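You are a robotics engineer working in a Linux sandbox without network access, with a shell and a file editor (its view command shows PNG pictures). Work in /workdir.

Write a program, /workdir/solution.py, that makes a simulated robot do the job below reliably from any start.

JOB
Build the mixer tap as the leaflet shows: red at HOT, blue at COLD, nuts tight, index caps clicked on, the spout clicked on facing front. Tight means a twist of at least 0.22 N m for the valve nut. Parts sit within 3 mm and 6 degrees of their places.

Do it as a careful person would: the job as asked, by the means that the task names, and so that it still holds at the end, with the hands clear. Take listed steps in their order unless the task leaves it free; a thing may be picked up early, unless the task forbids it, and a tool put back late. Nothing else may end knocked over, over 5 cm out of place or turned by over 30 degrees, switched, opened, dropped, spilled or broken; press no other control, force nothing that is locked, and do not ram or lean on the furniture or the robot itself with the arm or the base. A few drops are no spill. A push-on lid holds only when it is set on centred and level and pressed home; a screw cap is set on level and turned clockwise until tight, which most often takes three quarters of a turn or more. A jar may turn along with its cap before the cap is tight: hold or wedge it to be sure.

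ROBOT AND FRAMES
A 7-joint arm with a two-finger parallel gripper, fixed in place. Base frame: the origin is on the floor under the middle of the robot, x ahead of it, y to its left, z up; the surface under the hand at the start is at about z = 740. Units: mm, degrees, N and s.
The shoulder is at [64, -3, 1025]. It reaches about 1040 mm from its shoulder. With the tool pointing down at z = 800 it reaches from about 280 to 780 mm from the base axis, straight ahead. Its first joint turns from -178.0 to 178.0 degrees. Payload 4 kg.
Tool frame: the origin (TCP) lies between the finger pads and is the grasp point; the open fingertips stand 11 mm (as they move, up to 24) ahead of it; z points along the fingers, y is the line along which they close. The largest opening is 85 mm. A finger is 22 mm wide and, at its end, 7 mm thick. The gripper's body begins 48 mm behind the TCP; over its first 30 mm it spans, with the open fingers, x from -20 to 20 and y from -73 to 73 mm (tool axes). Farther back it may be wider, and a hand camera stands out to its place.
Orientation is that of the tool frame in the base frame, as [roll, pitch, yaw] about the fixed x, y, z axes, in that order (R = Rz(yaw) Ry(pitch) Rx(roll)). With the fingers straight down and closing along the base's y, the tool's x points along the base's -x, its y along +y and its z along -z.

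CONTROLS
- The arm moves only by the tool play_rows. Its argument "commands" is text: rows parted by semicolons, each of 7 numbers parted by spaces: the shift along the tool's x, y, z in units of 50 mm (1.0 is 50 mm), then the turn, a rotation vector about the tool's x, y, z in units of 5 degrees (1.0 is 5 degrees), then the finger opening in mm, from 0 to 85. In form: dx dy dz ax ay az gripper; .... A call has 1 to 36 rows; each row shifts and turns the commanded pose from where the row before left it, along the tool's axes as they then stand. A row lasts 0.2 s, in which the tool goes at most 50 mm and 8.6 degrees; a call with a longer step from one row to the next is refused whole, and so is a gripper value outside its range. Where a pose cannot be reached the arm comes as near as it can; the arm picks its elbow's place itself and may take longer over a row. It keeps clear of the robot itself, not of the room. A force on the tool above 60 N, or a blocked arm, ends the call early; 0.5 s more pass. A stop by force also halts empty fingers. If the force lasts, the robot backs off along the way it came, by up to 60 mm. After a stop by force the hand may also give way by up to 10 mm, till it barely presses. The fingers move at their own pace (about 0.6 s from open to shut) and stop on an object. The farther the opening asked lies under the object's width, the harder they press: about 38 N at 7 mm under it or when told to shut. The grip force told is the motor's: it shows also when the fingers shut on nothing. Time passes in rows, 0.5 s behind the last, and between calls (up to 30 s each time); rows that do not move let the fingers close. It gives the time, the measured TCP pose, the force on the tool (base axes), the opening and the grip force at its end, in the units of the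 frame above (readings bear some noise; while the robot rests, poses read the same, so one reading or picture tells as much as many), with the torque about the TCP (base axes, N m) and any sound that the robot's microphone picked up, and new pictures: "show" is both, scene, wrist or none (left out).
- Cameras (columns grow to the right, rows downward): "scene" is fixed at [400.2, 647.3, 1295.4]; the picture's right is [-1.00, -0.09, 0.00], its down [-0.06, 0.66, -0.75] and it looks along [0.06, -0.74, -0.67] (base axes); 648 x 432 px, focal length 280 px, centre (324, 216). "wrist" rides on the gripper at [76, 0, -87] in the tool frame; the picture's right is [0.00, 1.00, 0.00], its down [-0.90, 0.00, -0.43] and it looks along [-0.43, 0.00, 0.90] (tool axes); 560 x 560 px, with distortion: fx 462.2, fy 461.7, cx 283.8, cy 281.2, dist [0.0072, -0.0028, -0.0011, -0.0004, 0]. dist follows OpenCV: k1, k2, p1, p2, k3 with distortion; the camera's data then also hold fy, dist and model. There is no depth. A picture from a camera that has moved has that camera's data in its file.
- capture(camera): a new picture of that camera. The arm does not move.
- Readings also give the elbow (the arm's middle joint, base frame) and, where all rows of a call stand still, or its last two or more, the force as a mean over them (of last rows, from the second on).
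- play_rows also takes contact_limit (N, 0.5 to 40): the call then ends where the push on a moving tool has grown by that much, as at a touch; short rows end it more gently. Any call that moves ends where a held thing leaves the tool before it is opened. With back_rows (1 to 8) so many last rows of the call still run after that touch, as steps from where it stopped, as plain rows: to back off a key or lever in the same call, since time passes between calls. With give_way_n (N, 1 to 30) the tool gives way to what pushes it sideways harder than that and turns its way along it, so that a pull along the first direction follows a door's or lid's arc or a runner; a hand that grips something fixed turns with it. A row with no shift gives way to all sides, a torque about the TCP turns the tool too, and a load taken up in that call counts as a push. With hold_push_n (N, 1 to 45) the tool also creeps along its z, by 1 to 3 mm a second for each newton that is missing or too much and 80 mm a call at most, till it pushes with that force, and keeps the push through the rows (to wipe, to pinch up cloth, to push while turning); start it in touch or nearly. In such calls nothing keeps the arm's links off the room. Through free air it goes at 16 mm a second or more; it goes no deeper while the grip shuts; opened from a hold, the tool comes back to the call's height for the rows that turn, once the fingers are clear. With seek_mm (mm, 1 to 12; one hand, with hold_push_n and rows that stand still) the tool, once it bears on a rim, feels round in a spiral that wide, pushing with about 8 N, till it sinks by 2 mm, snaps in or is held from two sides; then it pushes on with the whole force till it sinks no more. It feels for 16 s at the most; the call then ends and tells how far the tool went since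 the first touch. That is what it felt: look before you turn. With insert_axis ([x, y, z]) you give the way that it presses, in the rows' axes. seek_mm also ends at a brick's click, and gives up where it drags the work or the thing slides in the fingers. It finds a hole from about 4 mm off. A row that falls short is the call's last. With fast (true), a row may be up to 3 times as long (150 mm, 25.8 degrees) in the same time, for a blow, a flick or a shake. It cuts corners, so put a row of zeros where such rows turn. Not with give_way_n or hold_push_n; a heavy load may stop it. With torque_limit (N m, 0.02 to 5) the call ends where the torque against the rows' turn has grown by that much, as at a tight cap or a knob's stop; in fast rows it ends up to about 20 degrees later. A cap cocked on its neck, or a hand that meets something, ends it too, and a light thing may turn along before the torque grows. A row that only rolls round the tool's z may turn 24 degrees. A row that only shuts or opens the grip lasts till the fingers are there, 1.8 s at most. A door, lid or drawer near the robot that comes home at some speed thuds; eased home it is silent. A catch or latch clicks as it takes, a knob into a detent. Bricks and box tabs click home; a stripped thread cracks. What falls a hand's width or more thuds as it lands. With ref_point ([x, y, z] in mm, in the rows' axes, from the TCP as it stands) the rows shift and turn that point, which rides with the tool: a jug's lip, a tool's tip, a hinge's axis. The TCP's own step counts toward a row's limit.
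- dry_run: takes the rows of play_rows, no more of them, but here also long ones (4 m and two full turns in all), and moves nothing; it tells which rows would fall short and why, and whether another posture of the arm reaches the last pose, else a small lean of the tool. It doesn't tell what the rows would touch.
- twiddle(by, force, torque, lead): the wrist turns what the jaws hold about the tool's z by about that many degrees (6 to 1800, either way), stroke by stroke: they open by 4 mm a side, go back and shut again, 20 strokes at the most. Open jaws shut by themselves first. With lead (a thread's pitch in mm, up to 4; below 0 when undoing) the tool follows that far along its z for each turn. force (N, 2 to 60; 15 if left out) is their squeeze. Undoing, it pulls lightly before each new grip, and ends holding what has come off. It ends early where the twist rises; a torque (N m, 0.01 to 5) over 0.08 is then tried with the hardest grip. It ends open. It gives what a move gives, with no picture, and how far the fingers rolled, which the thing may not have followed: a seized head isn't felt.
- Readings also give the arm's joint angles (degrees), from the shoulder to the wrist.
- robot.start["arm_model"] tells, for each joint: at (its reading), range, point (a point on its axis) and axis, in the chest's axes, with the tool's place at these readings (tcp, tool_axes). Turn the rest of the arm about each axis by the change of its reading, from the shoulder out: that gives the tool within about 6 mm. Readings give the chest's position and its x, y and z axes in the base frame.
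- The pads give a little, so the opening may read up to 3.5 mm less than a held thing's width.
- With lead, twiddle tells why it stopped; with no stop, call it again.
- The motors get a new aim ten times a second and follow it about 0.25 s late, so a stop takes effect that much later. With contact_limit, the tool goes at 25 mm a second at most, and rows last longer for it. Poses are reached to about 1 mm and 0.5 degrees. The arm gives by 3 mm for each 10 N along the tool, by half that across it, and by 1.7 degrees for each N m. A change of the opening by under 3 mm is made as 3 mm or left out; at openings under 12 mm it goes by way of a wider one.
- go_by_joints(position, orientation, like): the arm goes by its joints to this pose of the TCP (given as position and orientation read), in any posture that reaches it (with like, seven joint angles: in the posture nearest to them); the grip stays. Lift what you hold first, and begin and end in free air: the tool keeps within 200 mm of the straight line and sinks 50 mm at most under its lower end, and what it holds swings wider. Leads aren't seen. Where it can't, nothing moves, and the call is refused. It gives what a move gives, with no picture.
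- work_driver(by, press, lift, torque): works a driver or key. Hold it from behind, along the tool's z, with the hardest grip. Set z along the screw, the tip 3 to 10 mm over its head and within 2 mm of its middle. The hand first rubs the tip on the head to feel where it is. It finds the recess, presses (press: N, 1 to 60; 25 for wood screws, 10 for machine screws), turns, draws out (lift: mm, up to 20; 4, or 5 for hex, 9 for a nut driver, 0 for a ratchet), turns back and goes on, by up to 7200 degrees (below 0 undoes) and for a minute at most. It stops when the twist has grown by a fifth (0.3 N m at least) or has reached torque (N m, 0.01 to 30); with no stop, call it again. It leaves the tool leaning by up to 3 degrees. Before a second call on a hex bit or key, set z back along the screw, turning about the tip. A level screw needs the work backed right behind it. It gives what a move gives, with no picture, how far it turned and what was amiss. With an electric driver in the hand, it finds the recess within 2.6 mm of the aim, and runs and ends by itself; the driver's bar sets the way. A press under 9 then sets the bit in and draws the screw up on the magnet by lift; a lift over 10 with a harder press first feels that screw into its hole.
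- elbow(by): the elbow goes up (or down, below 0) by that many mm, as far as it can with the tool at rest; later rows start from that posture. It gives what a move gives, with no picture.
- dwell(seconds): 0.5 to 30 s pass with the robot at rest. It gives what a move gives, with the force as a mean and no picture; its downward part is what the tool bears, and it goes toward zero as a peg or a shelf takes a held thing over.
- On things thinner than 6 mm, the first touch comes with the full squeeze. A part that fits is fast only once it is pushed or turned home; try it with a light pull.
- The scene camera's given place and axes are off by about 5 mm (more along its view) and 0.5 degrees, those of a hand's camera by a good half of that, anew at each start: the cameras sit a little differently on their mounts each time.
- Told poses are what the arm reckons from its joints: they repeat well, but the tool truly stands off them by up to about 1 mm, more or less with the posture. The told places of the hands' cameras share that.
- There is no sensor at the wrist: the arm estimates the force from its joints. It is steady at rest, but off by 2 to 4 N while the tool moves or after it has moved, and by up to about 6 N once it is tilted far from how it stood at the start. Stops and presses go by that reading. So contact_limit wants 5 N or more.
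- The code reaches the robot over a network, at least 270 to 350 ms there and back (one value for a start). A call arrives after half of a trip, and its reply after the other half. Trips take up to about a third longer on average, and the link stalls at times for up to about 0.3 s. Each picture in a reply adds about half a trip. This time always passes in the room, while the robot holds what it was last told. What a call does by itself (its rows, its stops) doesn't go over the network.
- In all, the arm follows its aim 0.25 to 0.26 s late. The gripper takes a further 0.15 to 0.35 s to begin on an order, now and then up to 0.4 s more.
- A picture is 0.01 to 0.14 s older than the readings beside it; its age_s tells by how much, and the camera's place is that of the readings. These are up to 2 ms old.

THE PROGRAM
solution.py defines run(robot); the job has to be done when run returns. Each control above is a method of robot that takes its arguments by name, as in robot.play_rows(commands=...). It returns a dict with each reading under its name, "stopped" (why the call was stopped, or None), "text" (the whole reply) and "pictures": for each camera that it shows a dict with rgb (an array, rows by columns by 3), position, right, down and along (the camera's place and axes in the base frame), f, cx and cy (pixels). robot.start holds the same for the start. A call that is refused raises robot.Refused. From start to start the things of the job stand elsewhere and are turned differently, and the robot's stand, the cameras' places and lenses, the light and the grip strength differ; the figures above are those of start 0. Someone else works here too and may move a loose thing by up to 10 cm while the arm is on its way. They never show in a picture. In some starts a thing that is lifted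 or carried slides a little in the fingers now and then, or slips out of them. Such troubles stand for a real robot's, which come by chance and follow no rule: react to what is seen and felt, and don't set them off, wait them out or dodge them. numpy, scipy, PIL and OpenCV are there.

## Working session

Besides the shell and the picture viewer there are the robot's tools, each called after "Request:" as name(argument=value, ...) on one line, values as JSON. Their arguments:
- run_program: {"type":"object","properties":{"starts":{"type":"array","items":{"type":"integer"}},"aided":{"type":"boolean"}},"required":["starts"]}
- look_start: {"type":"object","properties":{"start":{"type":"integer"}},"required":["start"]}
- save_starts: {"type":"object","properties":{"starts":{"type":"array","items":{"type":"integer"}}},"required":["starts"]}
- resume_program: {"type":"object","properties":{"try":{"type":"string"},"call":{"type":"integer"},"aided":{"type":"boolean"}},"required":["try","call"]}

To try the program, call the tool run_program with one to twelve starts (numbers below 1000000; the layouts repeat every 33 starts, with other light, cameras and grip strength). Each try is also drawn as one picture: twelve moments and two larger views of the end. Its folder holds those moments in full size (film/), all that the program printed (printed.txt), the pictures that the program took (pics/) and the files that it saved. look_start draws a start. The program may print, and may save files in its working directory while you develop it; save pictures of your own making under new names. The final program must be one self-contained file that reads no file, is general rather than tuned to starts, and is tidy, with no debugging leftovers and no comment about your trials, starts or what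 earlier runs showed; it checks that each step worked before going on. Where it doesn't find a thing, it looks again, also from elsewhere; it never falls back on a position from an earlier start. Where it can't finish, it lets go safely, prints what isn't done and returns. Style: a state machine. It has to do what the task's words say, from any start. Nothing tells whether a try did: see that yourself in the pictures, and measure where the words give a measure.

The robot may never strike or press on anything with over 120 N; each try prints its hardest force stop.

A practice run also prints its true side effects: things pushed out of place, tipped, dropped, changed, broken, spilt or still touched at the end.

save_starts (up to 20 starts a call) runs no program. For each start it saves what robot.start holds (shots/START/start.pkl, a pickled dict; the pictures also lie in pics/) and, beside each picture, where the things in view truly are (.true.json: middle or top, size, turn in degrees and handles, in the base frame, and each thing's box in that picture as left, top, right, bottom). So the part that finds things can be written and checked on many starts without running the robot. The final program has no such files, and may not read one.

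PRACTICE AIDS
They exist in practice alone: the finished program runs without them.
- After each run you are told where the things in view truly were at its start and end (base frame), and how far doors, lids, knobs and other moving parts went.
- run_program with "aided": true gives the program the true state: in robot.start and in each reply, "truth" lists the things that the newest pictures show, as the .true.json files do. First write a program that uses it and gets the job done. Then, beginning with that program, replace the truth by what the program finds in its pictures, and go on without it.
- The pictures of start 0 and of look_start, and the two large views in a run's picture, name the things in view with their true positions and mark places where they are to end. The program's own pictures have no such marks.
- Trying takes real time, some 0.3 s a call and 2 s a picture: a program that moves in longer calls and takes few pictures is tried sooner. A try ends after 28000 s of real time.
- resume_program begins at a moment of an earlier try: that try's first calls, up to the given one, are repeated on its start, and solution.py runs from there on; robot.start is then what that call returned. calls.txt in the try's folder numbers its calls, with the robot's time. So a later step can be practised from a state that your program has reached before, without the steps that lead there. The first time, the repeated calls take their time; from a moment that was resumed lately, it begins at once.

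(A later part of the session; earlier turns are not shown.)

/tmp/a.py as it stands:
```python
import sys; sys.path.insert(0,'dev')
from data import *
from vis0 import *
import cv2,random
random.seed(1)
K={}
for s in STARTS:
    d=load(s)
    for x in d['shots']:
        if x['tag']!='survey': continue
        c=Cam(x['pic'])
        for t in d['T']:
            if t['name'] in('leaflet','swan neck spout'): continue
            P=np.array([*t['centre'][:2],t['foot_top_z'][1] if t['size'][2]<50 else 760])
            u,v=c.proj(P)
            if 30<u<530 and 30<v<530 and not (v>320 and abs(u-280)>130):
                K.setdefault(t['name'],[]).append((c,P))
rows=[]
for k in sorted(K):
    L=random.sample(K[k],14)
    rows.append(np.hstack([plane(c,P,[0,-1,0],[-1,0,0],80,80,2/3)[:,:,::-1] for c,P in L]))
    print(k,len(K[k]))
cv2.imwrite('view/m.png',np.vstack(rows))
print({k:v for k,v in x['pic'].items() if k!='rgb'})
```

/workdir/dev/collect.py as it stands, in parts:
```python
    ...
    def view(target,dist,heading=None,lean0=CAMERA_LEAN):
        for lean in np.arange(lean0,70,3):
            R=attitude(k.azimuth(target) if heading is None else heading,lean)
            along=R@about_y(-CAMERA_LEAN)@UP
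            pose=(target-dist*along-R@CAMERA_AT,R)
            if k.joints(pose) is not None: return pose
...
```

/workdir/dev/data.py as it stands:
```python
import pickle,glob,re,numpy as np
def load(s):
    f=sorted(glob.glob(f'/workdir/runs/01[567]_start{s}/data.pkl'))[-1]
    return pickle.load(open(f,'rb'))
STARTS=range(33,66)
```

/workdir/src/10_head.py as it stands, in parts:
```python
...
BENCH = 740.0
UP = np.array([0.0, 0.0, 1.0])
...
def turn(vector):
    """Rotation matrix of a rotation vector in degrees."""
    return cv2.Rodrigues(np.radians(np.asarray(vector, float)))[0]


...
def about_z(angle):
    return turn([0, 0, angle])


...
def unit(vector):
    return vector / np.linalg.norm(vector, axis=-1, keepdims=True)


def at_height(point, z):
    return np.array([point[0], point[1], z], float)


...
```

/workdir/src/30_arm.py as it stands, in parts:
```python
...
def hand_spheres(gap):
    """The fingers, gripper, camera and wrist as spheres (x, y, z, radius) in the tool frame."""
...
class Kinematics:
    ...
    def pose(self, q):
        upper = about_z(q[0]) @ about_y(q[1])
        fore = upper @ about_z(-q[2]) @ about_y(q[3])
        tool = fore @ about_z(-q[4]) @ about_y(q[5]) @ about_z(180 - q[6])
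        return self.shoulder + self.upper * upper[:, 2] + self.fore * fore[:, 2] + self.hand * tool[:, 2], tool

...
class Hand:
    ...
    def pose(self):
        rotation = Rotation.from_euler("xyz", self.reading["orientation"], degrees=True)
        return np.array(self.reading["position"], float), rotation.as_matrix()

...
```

View /workdir/view/m.png

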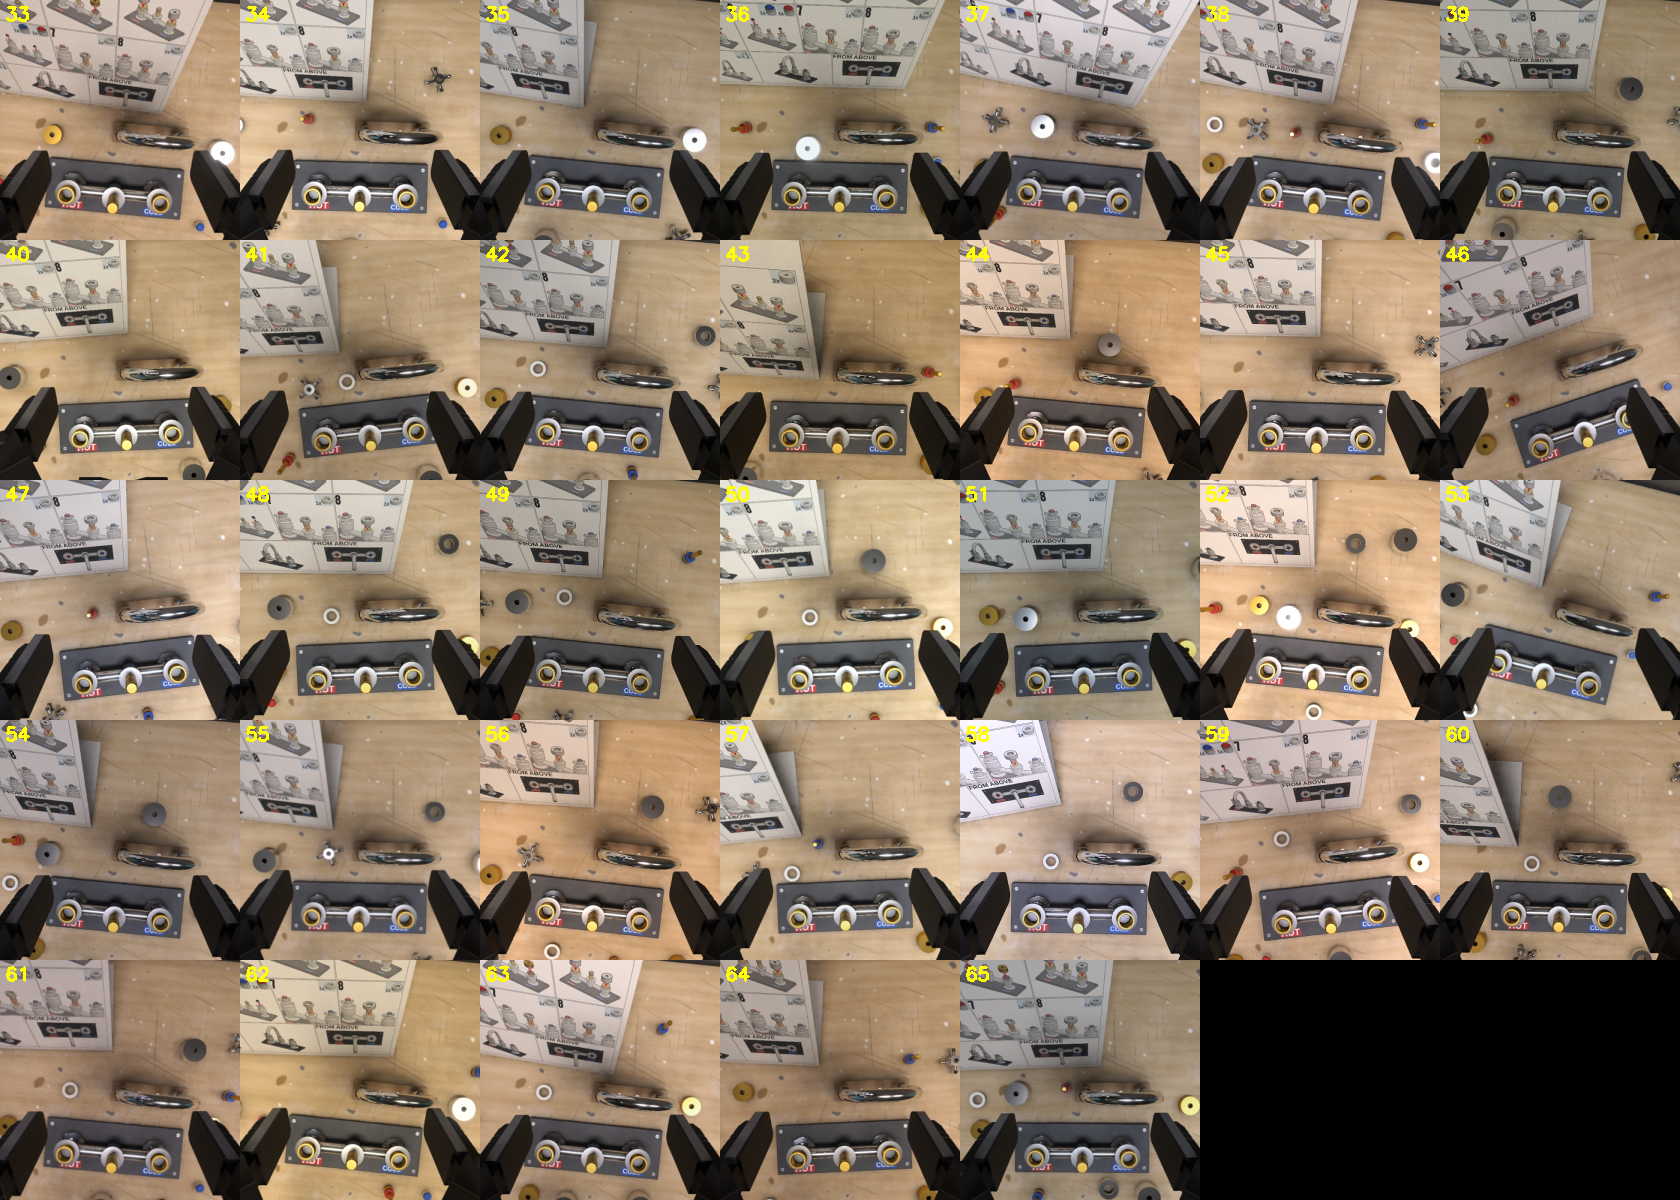

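```bash
cd /workdir; sed -i 's/^from data import \*/from vis0 import Cam,plane\nfrom data import */; /^from vis0 import \*/d' /tmp/a.py; python3 /tmp/a.py && cp view/m.png view/parts.png
```

```text
bearing ring 52
blue index cap 57
blue valve 46
cross handle 95
red index cap 66
red valve 46
spout collar 55
valve nut 151
valve shroud 87
{'position': array([ -56.5, -595.2,  988.1]), 'right': array([-1.    ,  0.0014, -0.0018]), 'down': array([ 0.0021,  0.9099, -0.4148]), 'along': array([ 0.0011, -0.4148, -0.9099]), 'f': 462.2, 'cx': 283.8, 'cy': 281.2, 'fy': 461.7, 'dist': array([ 0.0072, -0.0028, -0.0011, -0.0004,  0.    ]), 'model': 'radial', 'age_s': 0.047}
```

View /workdir/view/parts.png

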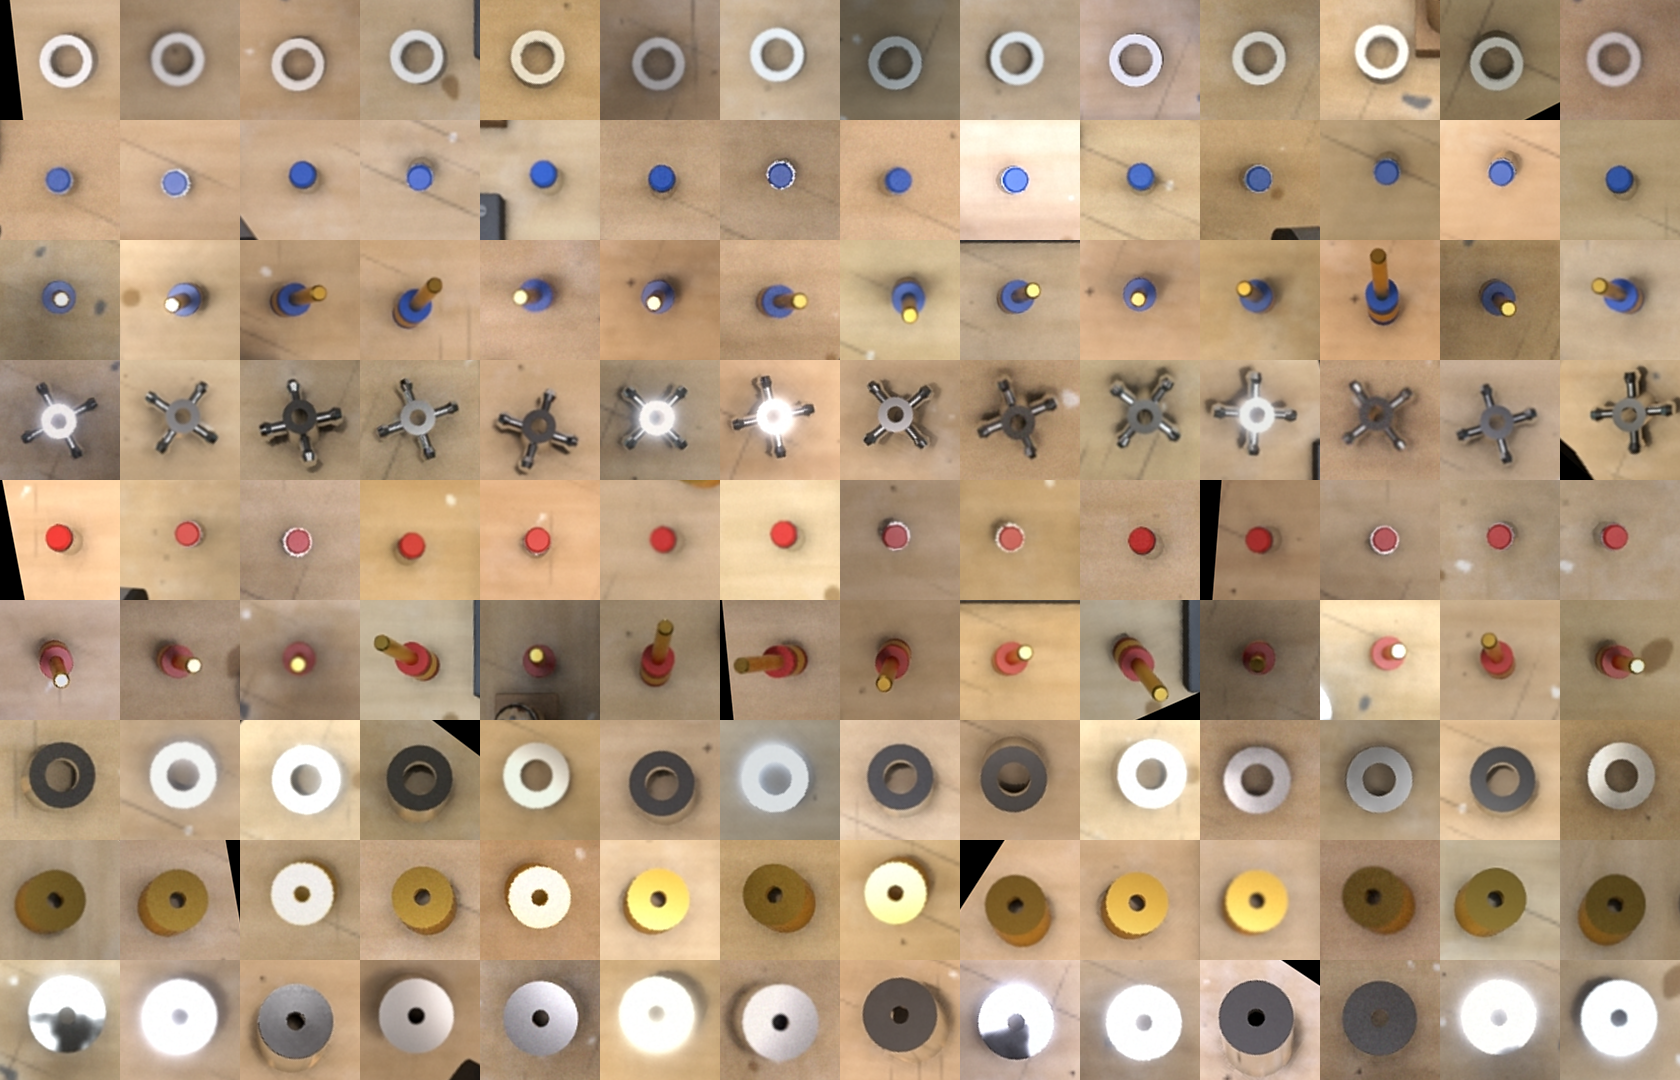

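```bash
cd /workdir; cat > /tmp/a.py <<'E'
import sys; sys.path.insert(0,'dev')
from data import *
import cv2
ims=[]
for s in (33,43,52):
    d=load(s); sv=[x for x in d['shots'] if x['tag']=='stand']
    ims.append(np.vstack([x['pic']['rgb'][:440,:,::-1] for x in sv]))
cv2.imwrite('view/m.png',np.hstack(ims))
E
python3 /tmp/a.py
```

```text
(no output)
```

View /workdir/view/m.png

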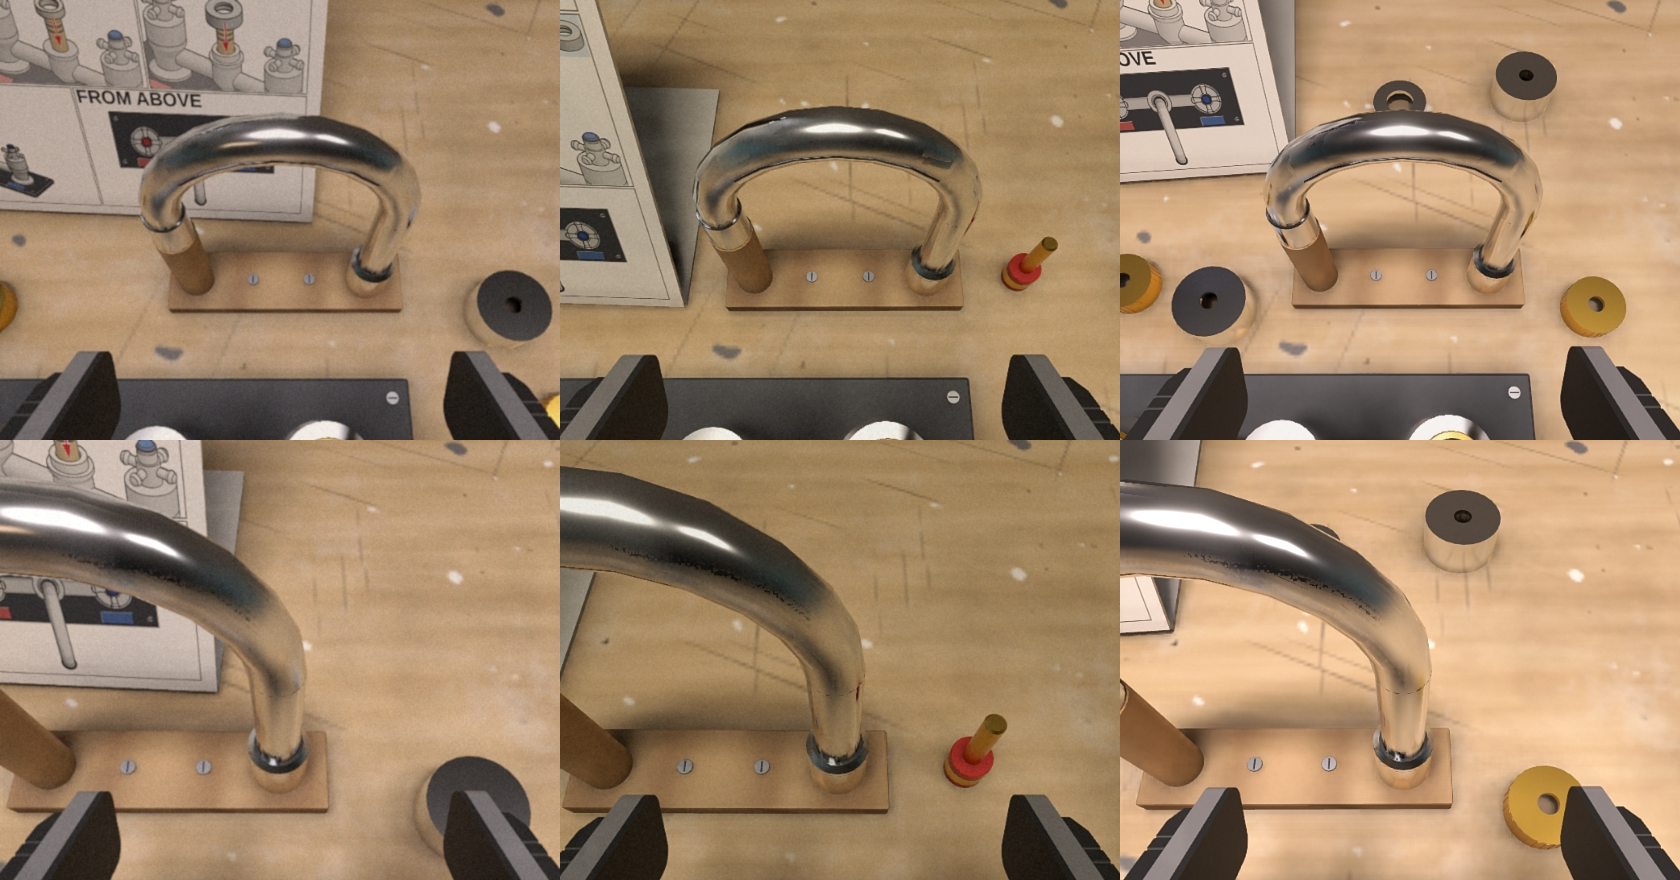

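```bash
cd /workdir; cat > src/40_eye.py <<'E'


# ---------------------------------------------------------------- pictures

class View:
    """A picture of the hand camera, with the lens's distortion taken out and the fingers masked."""

    def __init__(self, picture, pose, gap, mount):
        self.lens = np.array([[picture["f"], 0, picture["cx"]],
                              [0, picture.get("fy", picture["f"]), picture["cy"]], [0, 0, 1]])
        rgb = np.asarray(picture["rgb"], np.float32)
        self.size = rgb.shape[1::-1]
        maps = cv2.initUndistortRectifyMap(self.lens, np.array(picture.get("dist", [0.0] * 5), float),
                                           None, self.lens, self.size, cv2.CV_32FC1)
        rgb = cv2.remap(rgb, *maps, cv2.INTER_CUBIC, borderMode=cv2.BORDER_REPLICATE)
        self.light = np.log(cv2.GaussianBlur(np.maximum(rgb, 0), (0, 0), 0.7) + 20)
        u, _, v = np.linalg.svd(np.array([picture[k] for k in ("right", "down", "along")], float))
        self.told = np.array(picture["position"], float), u @ v
        self.remount(mount)
        self.clear = np.zeros(rgb.shape[:2], np.uint8)
        self.clear[3:-3, 3:-3] = 1
        spheres = hand_spheres(gap)
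        for side in (-1, 1):
            finger = spheres[(side * spheres[:, 1] > 0) & (spheres[:, 2] > -52)]
            corners = finger[:, None, :3] + finger[:, None, 3:] * np.vstack([np.eye(3), -np.eye(3)])
            self.hide(corners.reshape(-1, 3) @ pose[1].T + pose[0])

    def remount(self, mount):
        """Corrects the told camera pose by a shift and a turn in the camera's own axes."""
        self.position = self.told[0] + mount[:3] @ self.told[1]
        self.axes = turn(mount[3:]) @ self.told[1]

    def project(self, points):
        local = (points - self.position) @ (self.lens @ self.axes).T
        return local[..., :2] / np.maximum(local[..., 2:], 1.0)

    def sample(self, image, pixels):
        """The image's values at the pixels; zero outside the picture."""
        flat = pixels.reshape(-1, 2).astype(np.float32)
        padded = np.resize(flat, (-(-len(flat) // 1024), 1024, 2))
        values = cv2.remap(image, padded, None, cv2.INTER_LINEAR)
        return values.reshape(-1, *image.shape[2:])[:len(flat)].reshape(pixels.shape[:-1] + image.shape[2:])

    def hide(self, points):
        """Masks the outline of a convex body."""
        hull = cv2.convexHull(np.clip(self.project(points), -3000, 3000).round().astype(np.int32))
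        cv2.fillConvexPoly(self.clear, hull, 0)
        cv2.polylines(self.clear, [hull], True, 0, 7)

    def middle(self):
        """The point of the bench in the middle of the picture."""
        return self.position + self.axes[2] * (BENCH - self.position[2]) / self.axes[2, 2]

    def level(self, image, centre, half):
        """The image on the level plane through `centre`: a square of 1 mm cells, x along its rows."""
        corner = centre - [half, half, 0] - self.position
        to_picture = self.lens @ self.axes @ np.column_stack([[1, 0, 0], [0, 1, 0], corner])
        return cv2.warpPerspective(image, to_picture, (2 * half + 1,) * 2,
                                   flags=cv2.INTER_LINEAR | cv2.WARP_INVERSE_MAP)


class Patch:
    """A square of the bench in one view. It scores where level circles lie, whatever their contrast."""

    def __init__(self, view, centre, half):
        self.view, self.centre, self.half = view, at_height(centre, BENCH), int(half)
        pixels_per_mm = view.lens[0, 0] / np.linalg.norm(self.centre - view.position)
        self.light = cv2.GaussianBlur(view.light, (0, 0), max(0.3, 0.45 * (pixels_per_mm - 1)))
        self.levels = {}

    def at(self, offset):
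        """Edge directions (as doubled angles, weighted up to 1) and colours on a shifted level."""
        key = tuple(np.round(offset, 1))
        if key not in self.levels:
            light = self.view.level(self.light, self.centre + offset, self.half)
            clear = self.view.level(self.view.clear, self.centre + offset, self.half)
            clear = cv2.erode(clear, np.ones((3, 3), np.uint8))
            dx, dy = (cv2.Sobel(light, cv2.CV_32F, *order, scale=1 / 8) for order in ((1, 0), (0, 1)))
            xx, yy, xy = (cv2.transform(a * b, np.ones((1, 3))) for a, b in ((dx, dx), (dy, dy), (dx, dy)))
            weight = clear / (xx + yy + EDGE_FLOOR ** 2)
            self.levels[key] = (xx - yy) * weight, 2 * xy * weight, light, clear
        return self.levels[key]

    @staticmethod
    def ring(inner, outer):
        """Weights that sum to 1 over a ring, and the angle of each cell."""
        n = int(outer + 2)
        y, x = np.mgrid[-n:n + 1, -n:n + 1]
        weight = np.clip(np.minimum(np.hypot(x, y) - inner, outer - np.hypot(x, y)) + 1, 0, 1)
        return weight / weight.sum(), np.arctan2(y, x)

    @staticmethod
    def match(image, kernel):
        return cv2.filter2D(image.astype(np.float32), -1, kernel, borderType=cv2.BORDER_CONSTANT)

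    def rim(self, offset, radius):
        cosine, sine = self.at(offset)[:2]
        weight, angle = self.ring(radius, radius)
        return self.match(cosine, weight * np.cos(2 * angle)) + self.match(sine, weight * np.sin(2 * angle))

    def rims(self, rims, yaw=0.0):
        """Mean score of rims (x, y, height, radius) of a thing that is turned by yaw."""
        return np.mean([self.rim(about_z(yaw) @ rim[:3], rim[3]) for rim in np.array(rims, float)], axis=0)

    def tint(self, colour, height, inner, outer):
        """The share of a ring that has this colour."""
        light, clear = self.at([0, 0, height])[2:]
        return self.match(tinted(light, colour) * clear, self.ring(inner, outer)[0])

    def spokes(self, height, inner, outer):
        """How strongly four spokes show; a complex score whose phase is four times their direction."""
        cosine, sine = self.at([0, 0, height])[:2]
        weight, angle = self.ring(inner, outer)
        total = 0
        for part, wave in ((1, np.cos(4 * angle)), (1j, np.sin(4 * angle))):
            total = total - part * (self.match(cosine, weight * wave * np.cos(2 * angle))
                                    + self.match(sine, weight * wave * np.sin(2 * angle)))
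        return total

    def peaks(self, score, least):
        """(score, cell, place on the bench) of the local maxima, best first."""
        rows, columns = np.nonzero((score >= least) & (score == cv2.dilate(score, np.ones((15, 15), np.uint8))))
        found = [(float(score[r, c]), (r, c), self.centre + [c - self.half, r - self.half, 0])
                 for r, c in zip(rows, columns)]
        return sorted(found, key=lambda peak: -peak[0])


EDGE_FLOOR = 0.035


def tinted(light, colour):
    """How surely each pixel is red or blue, from 0 to 1."""
    red, green, blue = np.moveaxis(light, -1, 0)
    excess = red - 2 * green + blue - 0.15 if colour == "red" else blue - red - 0.1
    if colour == "red":
        excess = np.minimum(excess, red - green - 0.15)
    return np.clip(excess / 0.15, 0, 1)
E
cat > dev/t_det.py <<'E'
import sys,time; sys.path.insert(0,'dev')
exec(open('src/10_head.py').read()+open('src/30_arm.py').read()+open('src/40_eye.py').read())
from data import *
R={'nut':[(0,0,16,20.4),(0,0,16,5.4)],'shroud':[(0,0,26,25.2),(0,0,26,5.75)],'collar':[(0,0,14,21.9),(0,0,14,11)],'ring':[(0,0,9,17.6),(0,0,9,10.7)]}
def cues(p):
    C={}
    for k,r in R.items(): C[k]=[p.rims([x]) for x in r]
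    C['handle']=[p.rims([(0,0,21,11.65)]),p.rims([(0,0,21,5.5)]),np.abs(p.spokes(15,14,24))]
    for c in('red','blue'):
        C[c+' index']=[p.rims([(0,0,14,8.3)]),p.tint(c,14,0,6)]
        C[c+' valve']=[p.rims([(0,0,20,11.1)]),p.rims([(0,0,62,4.6)]),p.tint(c,20,6.5,9.5)]
    return C
out={}
t0=time.time();n=0
for s in STARTS:
    d=load(s)
    for x in d['shots']:
        if x['tag']!='survey': continue
        v=View(x['pic'],x['pose'],x['gap'],np.zeros(6)); n+=1
        p=Patch(v,v.middle(),340); C=cues(p)
        for t in d['T']:
            if t['name'] in('leaflet','swan neck spout'): continue
            P=np.array([*t['centre'][:2],BENCH]); uv=v.project(P+np.array([[a,b,h] for a in(-25,25) for b in(-25,25) for h in (0,t['size'][2])]))
            if v.sample(v.clear,uv).min()<1: continue
            c,r=np.round(P-p.centre+p.half)[:2].astype(int)
            if min(c,r)<10 or max(c,r)>670: continue
            for k,L in C.items():
                w=[m[r-7:r+8,c-7:c+8] for m in L]; i=np.unravel_index(np.argmax(sum(w)),w[0].shape)
                out.setdefault((t['name'],k),[]).append([m[i] for m in w])
print((time.time()-t0)/n)
for (name,k),L in sorted(out.items()):
    L=np.array(L)
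    if k in name: print('==',name,len(L),np.percentile(L,[2,10,50],axis=0).T.round(2).tolist())
    elif np.percentile(L.mean(1),98)>0.45: print('     ',name,'as',k,np.percentile(L,[50,98],axis=0).T.round(2).tolist())
cv2.imwrite('view/m.png',x['pic']['rgb'][:,:,::-1]*(0.5+0.5*v.clear[...,None])+100*(1-v.clear[...,None]))
E
python3 dev/t_det.py | sed 's/\([0-9]\.[0-9][0-9]\)[0-9]*/\1/g'
```

```text
0.71
      bearing ring as blue valve [[0.96, 0.98], [0.06, 0.72], [0.0, 0.0]]
      bearing ring as collar [[0.41, 0.53], [0.97, 0.98]]
      bearing ring as handle [[0.96, 0.97], [0.46, 0.71], [0.01, 0.03]]
      bearing ring as nut [[0.61, 0.69], [0.51, 0.7]]
      bearing ring as red valve [[0.96, 0.98], [0.06, 0.72], [0.0, 0.0]]
== bearing ring 53 [[0.84, 0.97, 0.97], [0.95, 0.96, 0.97]]
      bearing ring as shroud [[0.17, 0.27], [0.55, 0.72]]
== blue index cap 57 [[0.74, 0.88, 0.94], [1.0, 1.0, 1.0]]
      blue index cap as blue valve [[0.69, 0.84], [0.03, 0.67], [0.5, 0.63]]
      blue index cap as collar [[0.02, 0.08], [0.75, 0.87]]
      blue index cap as red index [[0.94, 0.96], [0.0, 0.0]]
      blue index cap as ring [[0.15, 0.28], [0.78, 0.89]]
      blue valve as blue index [[0.43, 0.65], [0.75, 0.87]]
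== blue valve 41 [[0.58, 0.59, 0.69], [0.63, 0.66, 0.8], [0.56, 0.68, 0.74]]
      blue valve as collar [[0.1, 0.24], [0.69, 0.9]]
      blue valve as handle [[0.68, 0.88], [0.44, 0.88], [0.03, 0.07]]
      blue valve as nut [[0.16, 0.27], [0.5, 0.92]]
      blue valve as red valve [[0.69, 0.9], [0.81, 0.94], [0.0, 0.01]]
      blue valve as ring [[0.25, 0.44], [0.66, 0.88]]
      blue valve as shroud [[0.08, 0.17], [0.5, 0.87]]
      cross handle as collar [[-0.04, 0.12], [0.67, 0.94]]
== cross handle 98 [[0.29, 0.32, 0.59], [0.43, 0.61, 0.91], [0.13, 0.15, 0.2]]
      cross handle as nut [[-0.02, 0.19], [0.9, 0.99]]
      cross handle as shroud [[0.01, 0.14], [0.88, 0.98]]
      red index cap as blue index [[0.92, 0.97], [0.0, 0.0]]
      red index cap as collar [[0.02, 0.1], [0.73, 0.88]]
== red index cap 64 [[0.71, 0.8, 0.92], [1.0, 1.0, 1.0]]
      red index cap as red valve [[0.64, 0.87], [0.04, 0.42], [0.55, 0.72]]
      red index cap as ring [[0.13, 0.2], [0.78, 0.89]]
      red valve as blue valve [[0.69, 0.85], [0.79, 0.96], [0.0, 0.0]]
      red valve as collar [[0.12, 0.25], [0.69, 0.84]]
      red valve as handle [[0.65, 0.81], [0.49, 0.74], [0.03, 0.06]]
      red valve as nut [[0.17, 0.32], [0.58, 0.94]]
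      red valve as red index [[0.46, 0.61], [0.87, 0.94]]
== red valve 39 [[0.36, 0.52, 0.69], [0.63, 0.67, 0.79], [0.72, 0.74, 0.75]]
      red valve as ring [[0.27, 0.37], [0.66, 0.8]]
      red valve as shroud [[0.06, 0.17], [0.53, 0.9]]
== spout collar 53 [[0.78, 0.82, 0.94], [0.71, 0.75, 0.87]]
      spout collar as handle [[0.83, 0.95], [0.29, 0.61], [0.01, 0.06]]
      spout collar as nut [[0.74, 0.95], [0.33, 0.58]]
      spout collar as ring [[0.06, 0.58], [0.84, 0.99]]
      spout collar as shroud [[0.56, 0.7], [0.42, 0.65]]
      valve nut as collar [[0.83, 0.96], [0.13, 0.22]]
== valve nut 152 [[0.76, 0.82, 0.92], [0.74, 0.79, 0.96]]
      valve nut as shroud [[0.36, 0.47], [0.96, 0.99]]
      valve shroud as nut [[0.0, 0.32], [0.93, 0.99]]
== valve shroud 90 [[0.65, 0.81, 0.89], [0.33, 0.64, 0.94]][ WARN:0@141.650] global loadsave.cpp:1063 imwrite_ Unsupported depth image for selected encoder is fallbacked to CV_8U.
```

View /workdir/view/m.png

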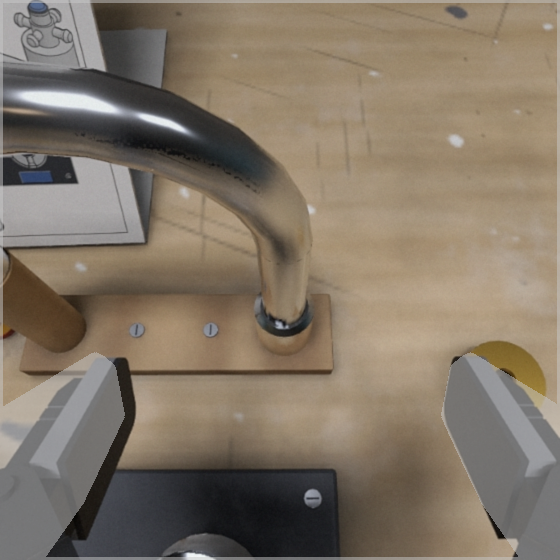

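```bash
cd /workdir; python3 - <<'E'
import re
s=open('src/40_eye.py').read()
s=s.replace("cv2.polylines(self.clear, [hull], True, 0, 7)","cv2.polylines(self.clear, [hull], True, 0, margin)")
s=s.replace('def hide(self, points):','def hide(self, points, margin=7):')
s=s.replace("self.hide(corners.reshape(-1, 3) @ pose[1].T + pose[0])","self.hide(corners.reshape(-1, 3) @ pose[1].T + pose[0], 27)")
s=s.replace("""            weight = clear / (xx + yy + EDGE_FLOOR ** 2)
""","""            strongest = cv2.dilate(xx + yy, np.ones((5, 5), np.uint8))
            weight = clear / (np.sqrt((xx + yy) * strongest) + EDGE_FLOOR ** 2)
""")
s+='''

def rim_points(rims):
    """Points round rims (x, y, height, radius), and the outward direction at each."""
    points, outward = [], []
    for x, y, height, radius in rims:
        angles = np.linspace(0, 2 * np.pi, int(np.clip(4 * radius, 24, 64)), endpoint=False)
        outward.append(np.column_stack([np.cos(angles), np.sin(angles), 0 * angles]))
        points.append([x, y, height] + radius * outward[-1])
    return np.vstack(points), np.vstack(outward)


def find_edges(view, points, outward, reach):
    """The strongest edge within `reach` mm across a rim at each point: its pixel, normal and weight."""
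    pixels = view.project(points)
    tangent = view.project(points + np.cross(UP, outward)) - pixels
    normal = unit(tangent[:, ::-1] * [1, -1])
    scale = view.lens[0, 0] / np.linalg.norm(points.mean(0) - view.position)
    steps = np.arange(-1, 1.01, 1 / 12) * (max(reach * scale, 1.5) + 0.5)
    across = pixels[:, None] + steps[:, None] * normal[:, None]

    def slope(direction):
        ahead, behind = (view.sample(view.light, across + k * direction[:, None]) for k in (0.7, -0.7))
        return np.sum((ahead - behind) ** 2, axis=-1)

    strength = np.sqrt(np.maximum(slope(normal) - slope(unit(tangent)), 0))
    best = np.clip(strength.argmax(1), 1, len(steps) - 2)
    before, peak, after = (strength[np.arange(len(best)), best + k] for k in (-1, 0, 1))
    shift = steps[best] + (steps[1] - steps[0]) * np.clip(
        (before - after) / np.minimum(2 * (before - 2 * peak + after), -1e-6), -1, 1)
    seen = view.sample(view.clear, across).min(1) * (peak >= np.maximum(before, after))
    return pixels + shift[:, None] * normal, normal, seen * np.clip(peak / 0.15, 0, 1) ** 2


def adjust(views, model, guess, spread, reaches=(3.0, 1.5, 1.0, 0.7)):
    """Fits parameters so that a model's rims lie on the edges in the views.

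    model(parameters, view) gives the rims' points and outward directions; `spread` says how far
    each parameter may be off its guess. Returns them and the share of the points that found an edge.
    """
    guess, spread = np.array(guess, float), np.array(spread, float)
    best = guess
    for reach in reaches:
        edges = [find_edges(view, *model(best, view), reach) for view in views]

        def misses(parameters):
            return [np.sum((view.project(model(parameters, view)[0]) - pixels) * normal, axis=1)
                    for view, (pixels, normal, _) in zip(views, edges)]

        weights = np.concatenate([weight for _, _, weight in edges])
        best = least_squares(lambda x: np.r_[np.concatenate(misses(x)) * weights, 0.3 * (x - guess) / spread],
                             best, loss="cauchy", f_scale=0.4 + 0.3 * reach, x_scale=spread, max_nfev=8).x
    return best, float(np.mean(weights * (np.abs(np.concatenate(misses(best))) < 1.2)))
'''
open('src/40_eye.py','w').write(s)
E
cat > dev/t_cal.py <<'E'
import sys,time; sys.path.insert(0,'dev')
exec(open('src/10_head.py').read()+open('src/30_arm.py').read()+open('src/40_eye.py').read())
from data import *
np.set_printoptions(precision=2,suppress=True,linewidth=170)
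SOCK=[(73,16.5),(73,12),(60,25)]; SPIG=[(111,8.4),(68,22)]; SCR=(12,4.5)
def tap(SOCK=SOCK,SPIG=SPIG,SCR=SCR,half=90,sx=42.5,sy=138.5):
    return [(0,s*half,h,r) for s in(1,-1) for h,r in SOCK]+[(0,0,h,r) for h,r in SPIG]+[(a*sx,b*sy,*SCR) for a in(1,-1) for b in(1,-1)]
PTS,OUT=rim_points(tap())
def model(x,v):
    v.remount(x[4:]); R=about_z(x[3]); return PTS@R.T+x[:3],OUT@R.T
res={}
for s in list(STARTS)[:int(sys.argv[1])]:
    d=load(s); t0=time.time()
    sh=[x for x in d['shots'] if x['tag']=='body']+[x for x in d['shots'] if x['tag']=='survey'][1::3]
    V=[View(x['pic'],x['pose'],x['gap'],np.zeros(6)) for x in sh]
    g=np.r_[d['B'],d['yaw'],np.zeros(6)]
    x,q=adjust(V,model,g,[3,3,1,1,3,3,3,.3,.3,.3],(6,5,4,3,2,1.5,1,.7))
    per=[]
    for v in V:
        v.remount(x[4:]); R=about_z(x[3])
        y,qq=adjust([v],lambda y,v:(PTS@R.T+y,OUT@R.T),x[:3],[2,2,2],(1.5,1,.7)); per.append(y-x[:3])
    print(s,x-g,round(q,2),'per-view rms',np.std(per,axis=0),round(time.time()-t0,1))
    if s<35: print(np.array(per).T)
    res[s]=x
pickle.dump(res,open('/tmp/cal.pkl','wb'))
E
python3 dev/t_cal.py 12
```

```text
33 [-0.14  1.15 -0.08  0.05  0.91  2.96  1.45 -0.47  0.08 -0.04] 0.64 per-view rms [0.23 0.32 0.57] 0.7
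[[ 0.07  0.01 -0.03  0.05 -0.17 -0.24  0.04  0.58]
 [ 0.16  0.37 -0.33  0.1  -0.31  0.69 -0.08 -0.03]
 [ 0.09  1.15  0.39 -0.29  0.4  -0.95 -0.18  0.14]]
34 [-0.44 -0.1   1.51  0.05 -1.01  3.43 -2.62 -0.23 -0.03  0.  ] 0.64 per-view rms [0.15 0.45 0.62] 0.6
[[ 0.24 -0.05 -0.29  0.01 -0.1  -0.19 -0.1 ]
 [-0.16  0.21 -0.82 -0.18  0.8   0.14 -0.03]
 [ 0.11  0.41 -1.11  0.66 -0.79  0.42 -0.33]]
35 [ 0.13  0.09  0.28 -0.1   0.72  1.96  1.73 -0.07 -0.05  0.03] 0.63 per-view rms [0.27 0.23 0.59] 0.6
36 [-0.11 -0.06  0.49 -0.14 -0.56  0.39  0.44 -0.05 -0.3  -0.03] 0.64 per-view rms [0.09 0.21 0.37] 0.6
37 [-0.5   0.16 -0.64 -0.02  2.8   0.53 -2.99 -0.14  0.08  0.19] 0.63 per-view rms [0.25 0.42 0.68] 0.6
38 [ 0.47 -0.86  1.97 -0.06 -1.27 -1.   -2.75 -0.11  0.    0.02] 0.67 per-view rms [0.1  0.47 0.6 ] 0.5
39 [-0.92  0.54 -0.32 -0.08  2.3   0.85  1.41  0.06 -0.07  0.05] 0.64 per-view rms [0.37 0.2  0.51] 0.6
40 [ 1.15  0.13 -0.1  -0.06  0.39  2.21 -6.    0.08  0.33 -0.13] 0.65 per-view rms [0.19 0.33 0.56] 0.6
41 [ 0.56 -1.33 -0.13 -0.14  3.05  0.4   1.62  0.37  0.15  0.2 ] 0.64 per-view rms [0.2  0.29 0.56] 0.6
42 [ 1.   -0.21  1.51  0.01 -0.61  2.06 -3.18 -0.08 -0.25 -0.17] 0.65 per-view rms [0.14 0.42 0.57] 0.5
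43 [ 0.39 -0.39  2.13  0.01  2.51  3.46  3.89 -0.27  0.    0.13] 0.67 per-view rms [0.1  0.21 0.38] 0.5
44 [-0.68  0.1   0.02 -0.01  1.46  3.4  -3.39 -0.2   0.29 -0.27] 0.68 per-view rms [0.17 0.29 0.42] 0.6
```

```bash
cd /workdir; cat > dev/t_dim.py <<'E'
import sys,time; sys.path.insert(0,'dev')
exec(open('src/10_head.py').read()+open('src/30_arm.py').read()+open('src/40_eye.py').read())
from data import *
np.set_printoptions(precision=2,suppress=True,linewidth=170)
cal=pickle.load(open('/tmp/cal.pkl','rb'))
C={'sock out':[(0,90,73,16.5),(0,-90,73,16.5)],'sock out2':[(0,90,73,15.5),(0,-90,73,15.5)],'sock in':[(0,90,73,12),(0,-90,73,12)],'flange':[(0,90,60,25),(0,-90,60,25)],'spig':[(0,0,111,8.4)],'sflange':[(0,0,68,22)],
'screw':[(a*42.5,b*138.5,12,4.5) for a in(1,-1) for b in(1,-1)],'sleeve':[(125,-126,43,14.5)],'sscrew':[(125,-46,13,4),(125,-86,13,4)]}
A={}
for s,x in cal.items():
    d=load(s); R=about_z(x[3])
    for k,rims in C.items():
        V=[View(y['pic'],y['pose'],y['gap'],x[4:]) for y in d['shots'] if y['tag'] in (('stand',) if k in('sleeve','sscrew') else ('body',))]
        for j,rim in enumerate(rims):
            P,O=rim_points([rim])
            y,q=adjust(V,lambda y,v:((P+y[:3]+y[3]*O)@R.T+x[:3],O@R.T),np.zeros(4),[2,2,2 if len(V)>2 else .3,1],(1.5,1,.7,.5))
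            A.setdefault((k,j),[]).append(np.r_[y+rim,q])
for k,L in A.items(): print(k,np.median(L,0),np.std(L,0))
d=load(33); x=cal[33]; R=about_z(x[3]); ims=[]
for y in [y for y in d['shots'] if y['tag']=='body'][:3]:
    v=View(y['pic'],y['pose'],y['gap'],x[4:]); im=cv2.resize(np.clip(np.exp(v.light)-20,0,255).astype(np.uint8)[:,:,::-1],None,fx=3,fy=3,interpolation=cv2.INTER_CUBIC)
    for rims in C.values():
        for u in v.project(rim_points(rims)[0]@R.T+x[:3]): cv2.circle(im,tuple(((u+.5)*3).astype(int).clip(-9,9999)),1,(0,255,0),-1)
    c=(v.project(x[:3]+R@[0,90 if ims else 0,75])*3).astype(int); ims.append(cv2.getRectSubPix(im,(520,520),c.astype(float)))
cv2.imwrite('view/m.png',np.hstack(ims))
E
python3 dev/t_dim.py
```

```text
('sock out', 0) [-0.12 90.   73.97 15.9   0.72] [0.03 0.08 0.21 0.04 0.03]
('sock out', 1) [ -0.01 -90.08  73.86  15.99   0.73] [0.05 0.08 0.19 0.05 0.04]
('sock out2', 0) [-0.13 90.   73.95 15.92  0.71] [0.04 0.08 0.21 0.04 0.04]
('sock out2', 1) [ -0.   -90.07  73.85  15.98   0.72] [0.05 0.08 0.17 0.05 0.04]
('sock in', 0) [-0.   89.83 74.31 12.5   0.75] [0.02 0.09 0.19 0.04 0.05]
('sock in', 1) [  0.04 -89.72  74.44  12.47   0.79] [0.06 0.1  0.13 0.08 0.04]
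('flange', 0) [-0.03 89.89 60.2  25.01  0.66] [0.04 0.07 0.22 0.05 0.02]
('flange', 1) [  0.   -89.9   59.99  25.08   0.69] [0.03 0.07 0.2  0.06 0.03]
('spig', 0) [ -0.05   0.04 110.32   8.56   0.81] [0.04 0.07 0.18 0.05 0.04]
('sflange', 0) [-0.04 -0.   68.14 22.1   0.73] [0.02 0.06 0.15 0.04 0.03]
('screw', 0) [ 42.01 138.07  13.13   4.05   0.71] [0.09 0.11 0.24 0.03 0.05]
('screw', 1) [  42.09 -137.9    13.27    4.05    0.82] [0.09 0.18 0.37 0.04 0.07]
('screw', 2) [-42.04 137.93  13.06   4.07   0.63] [0.09 0.13 0.31 0.04 0.08]
('screw', 3) [ -41.93 -137.91   13.15    4.09    0.67] [0.11 0.13 0.4  0.04 0.08]
('sleeve', 0) [ 125.14 -125.04   45.05   14.45    0.56] [0.9  0.23 0.81 0.1  0.04]
('sscrew', 0) [125.02 -44.77  12.88   3.68   0.89] [0.74 0.27 0.28 0.05 0.04]
('sscrew', 1) [125.1  -85.02  12.98   3.74   0.96] [0.76 0.24 0.26 0.04 0.02]
```

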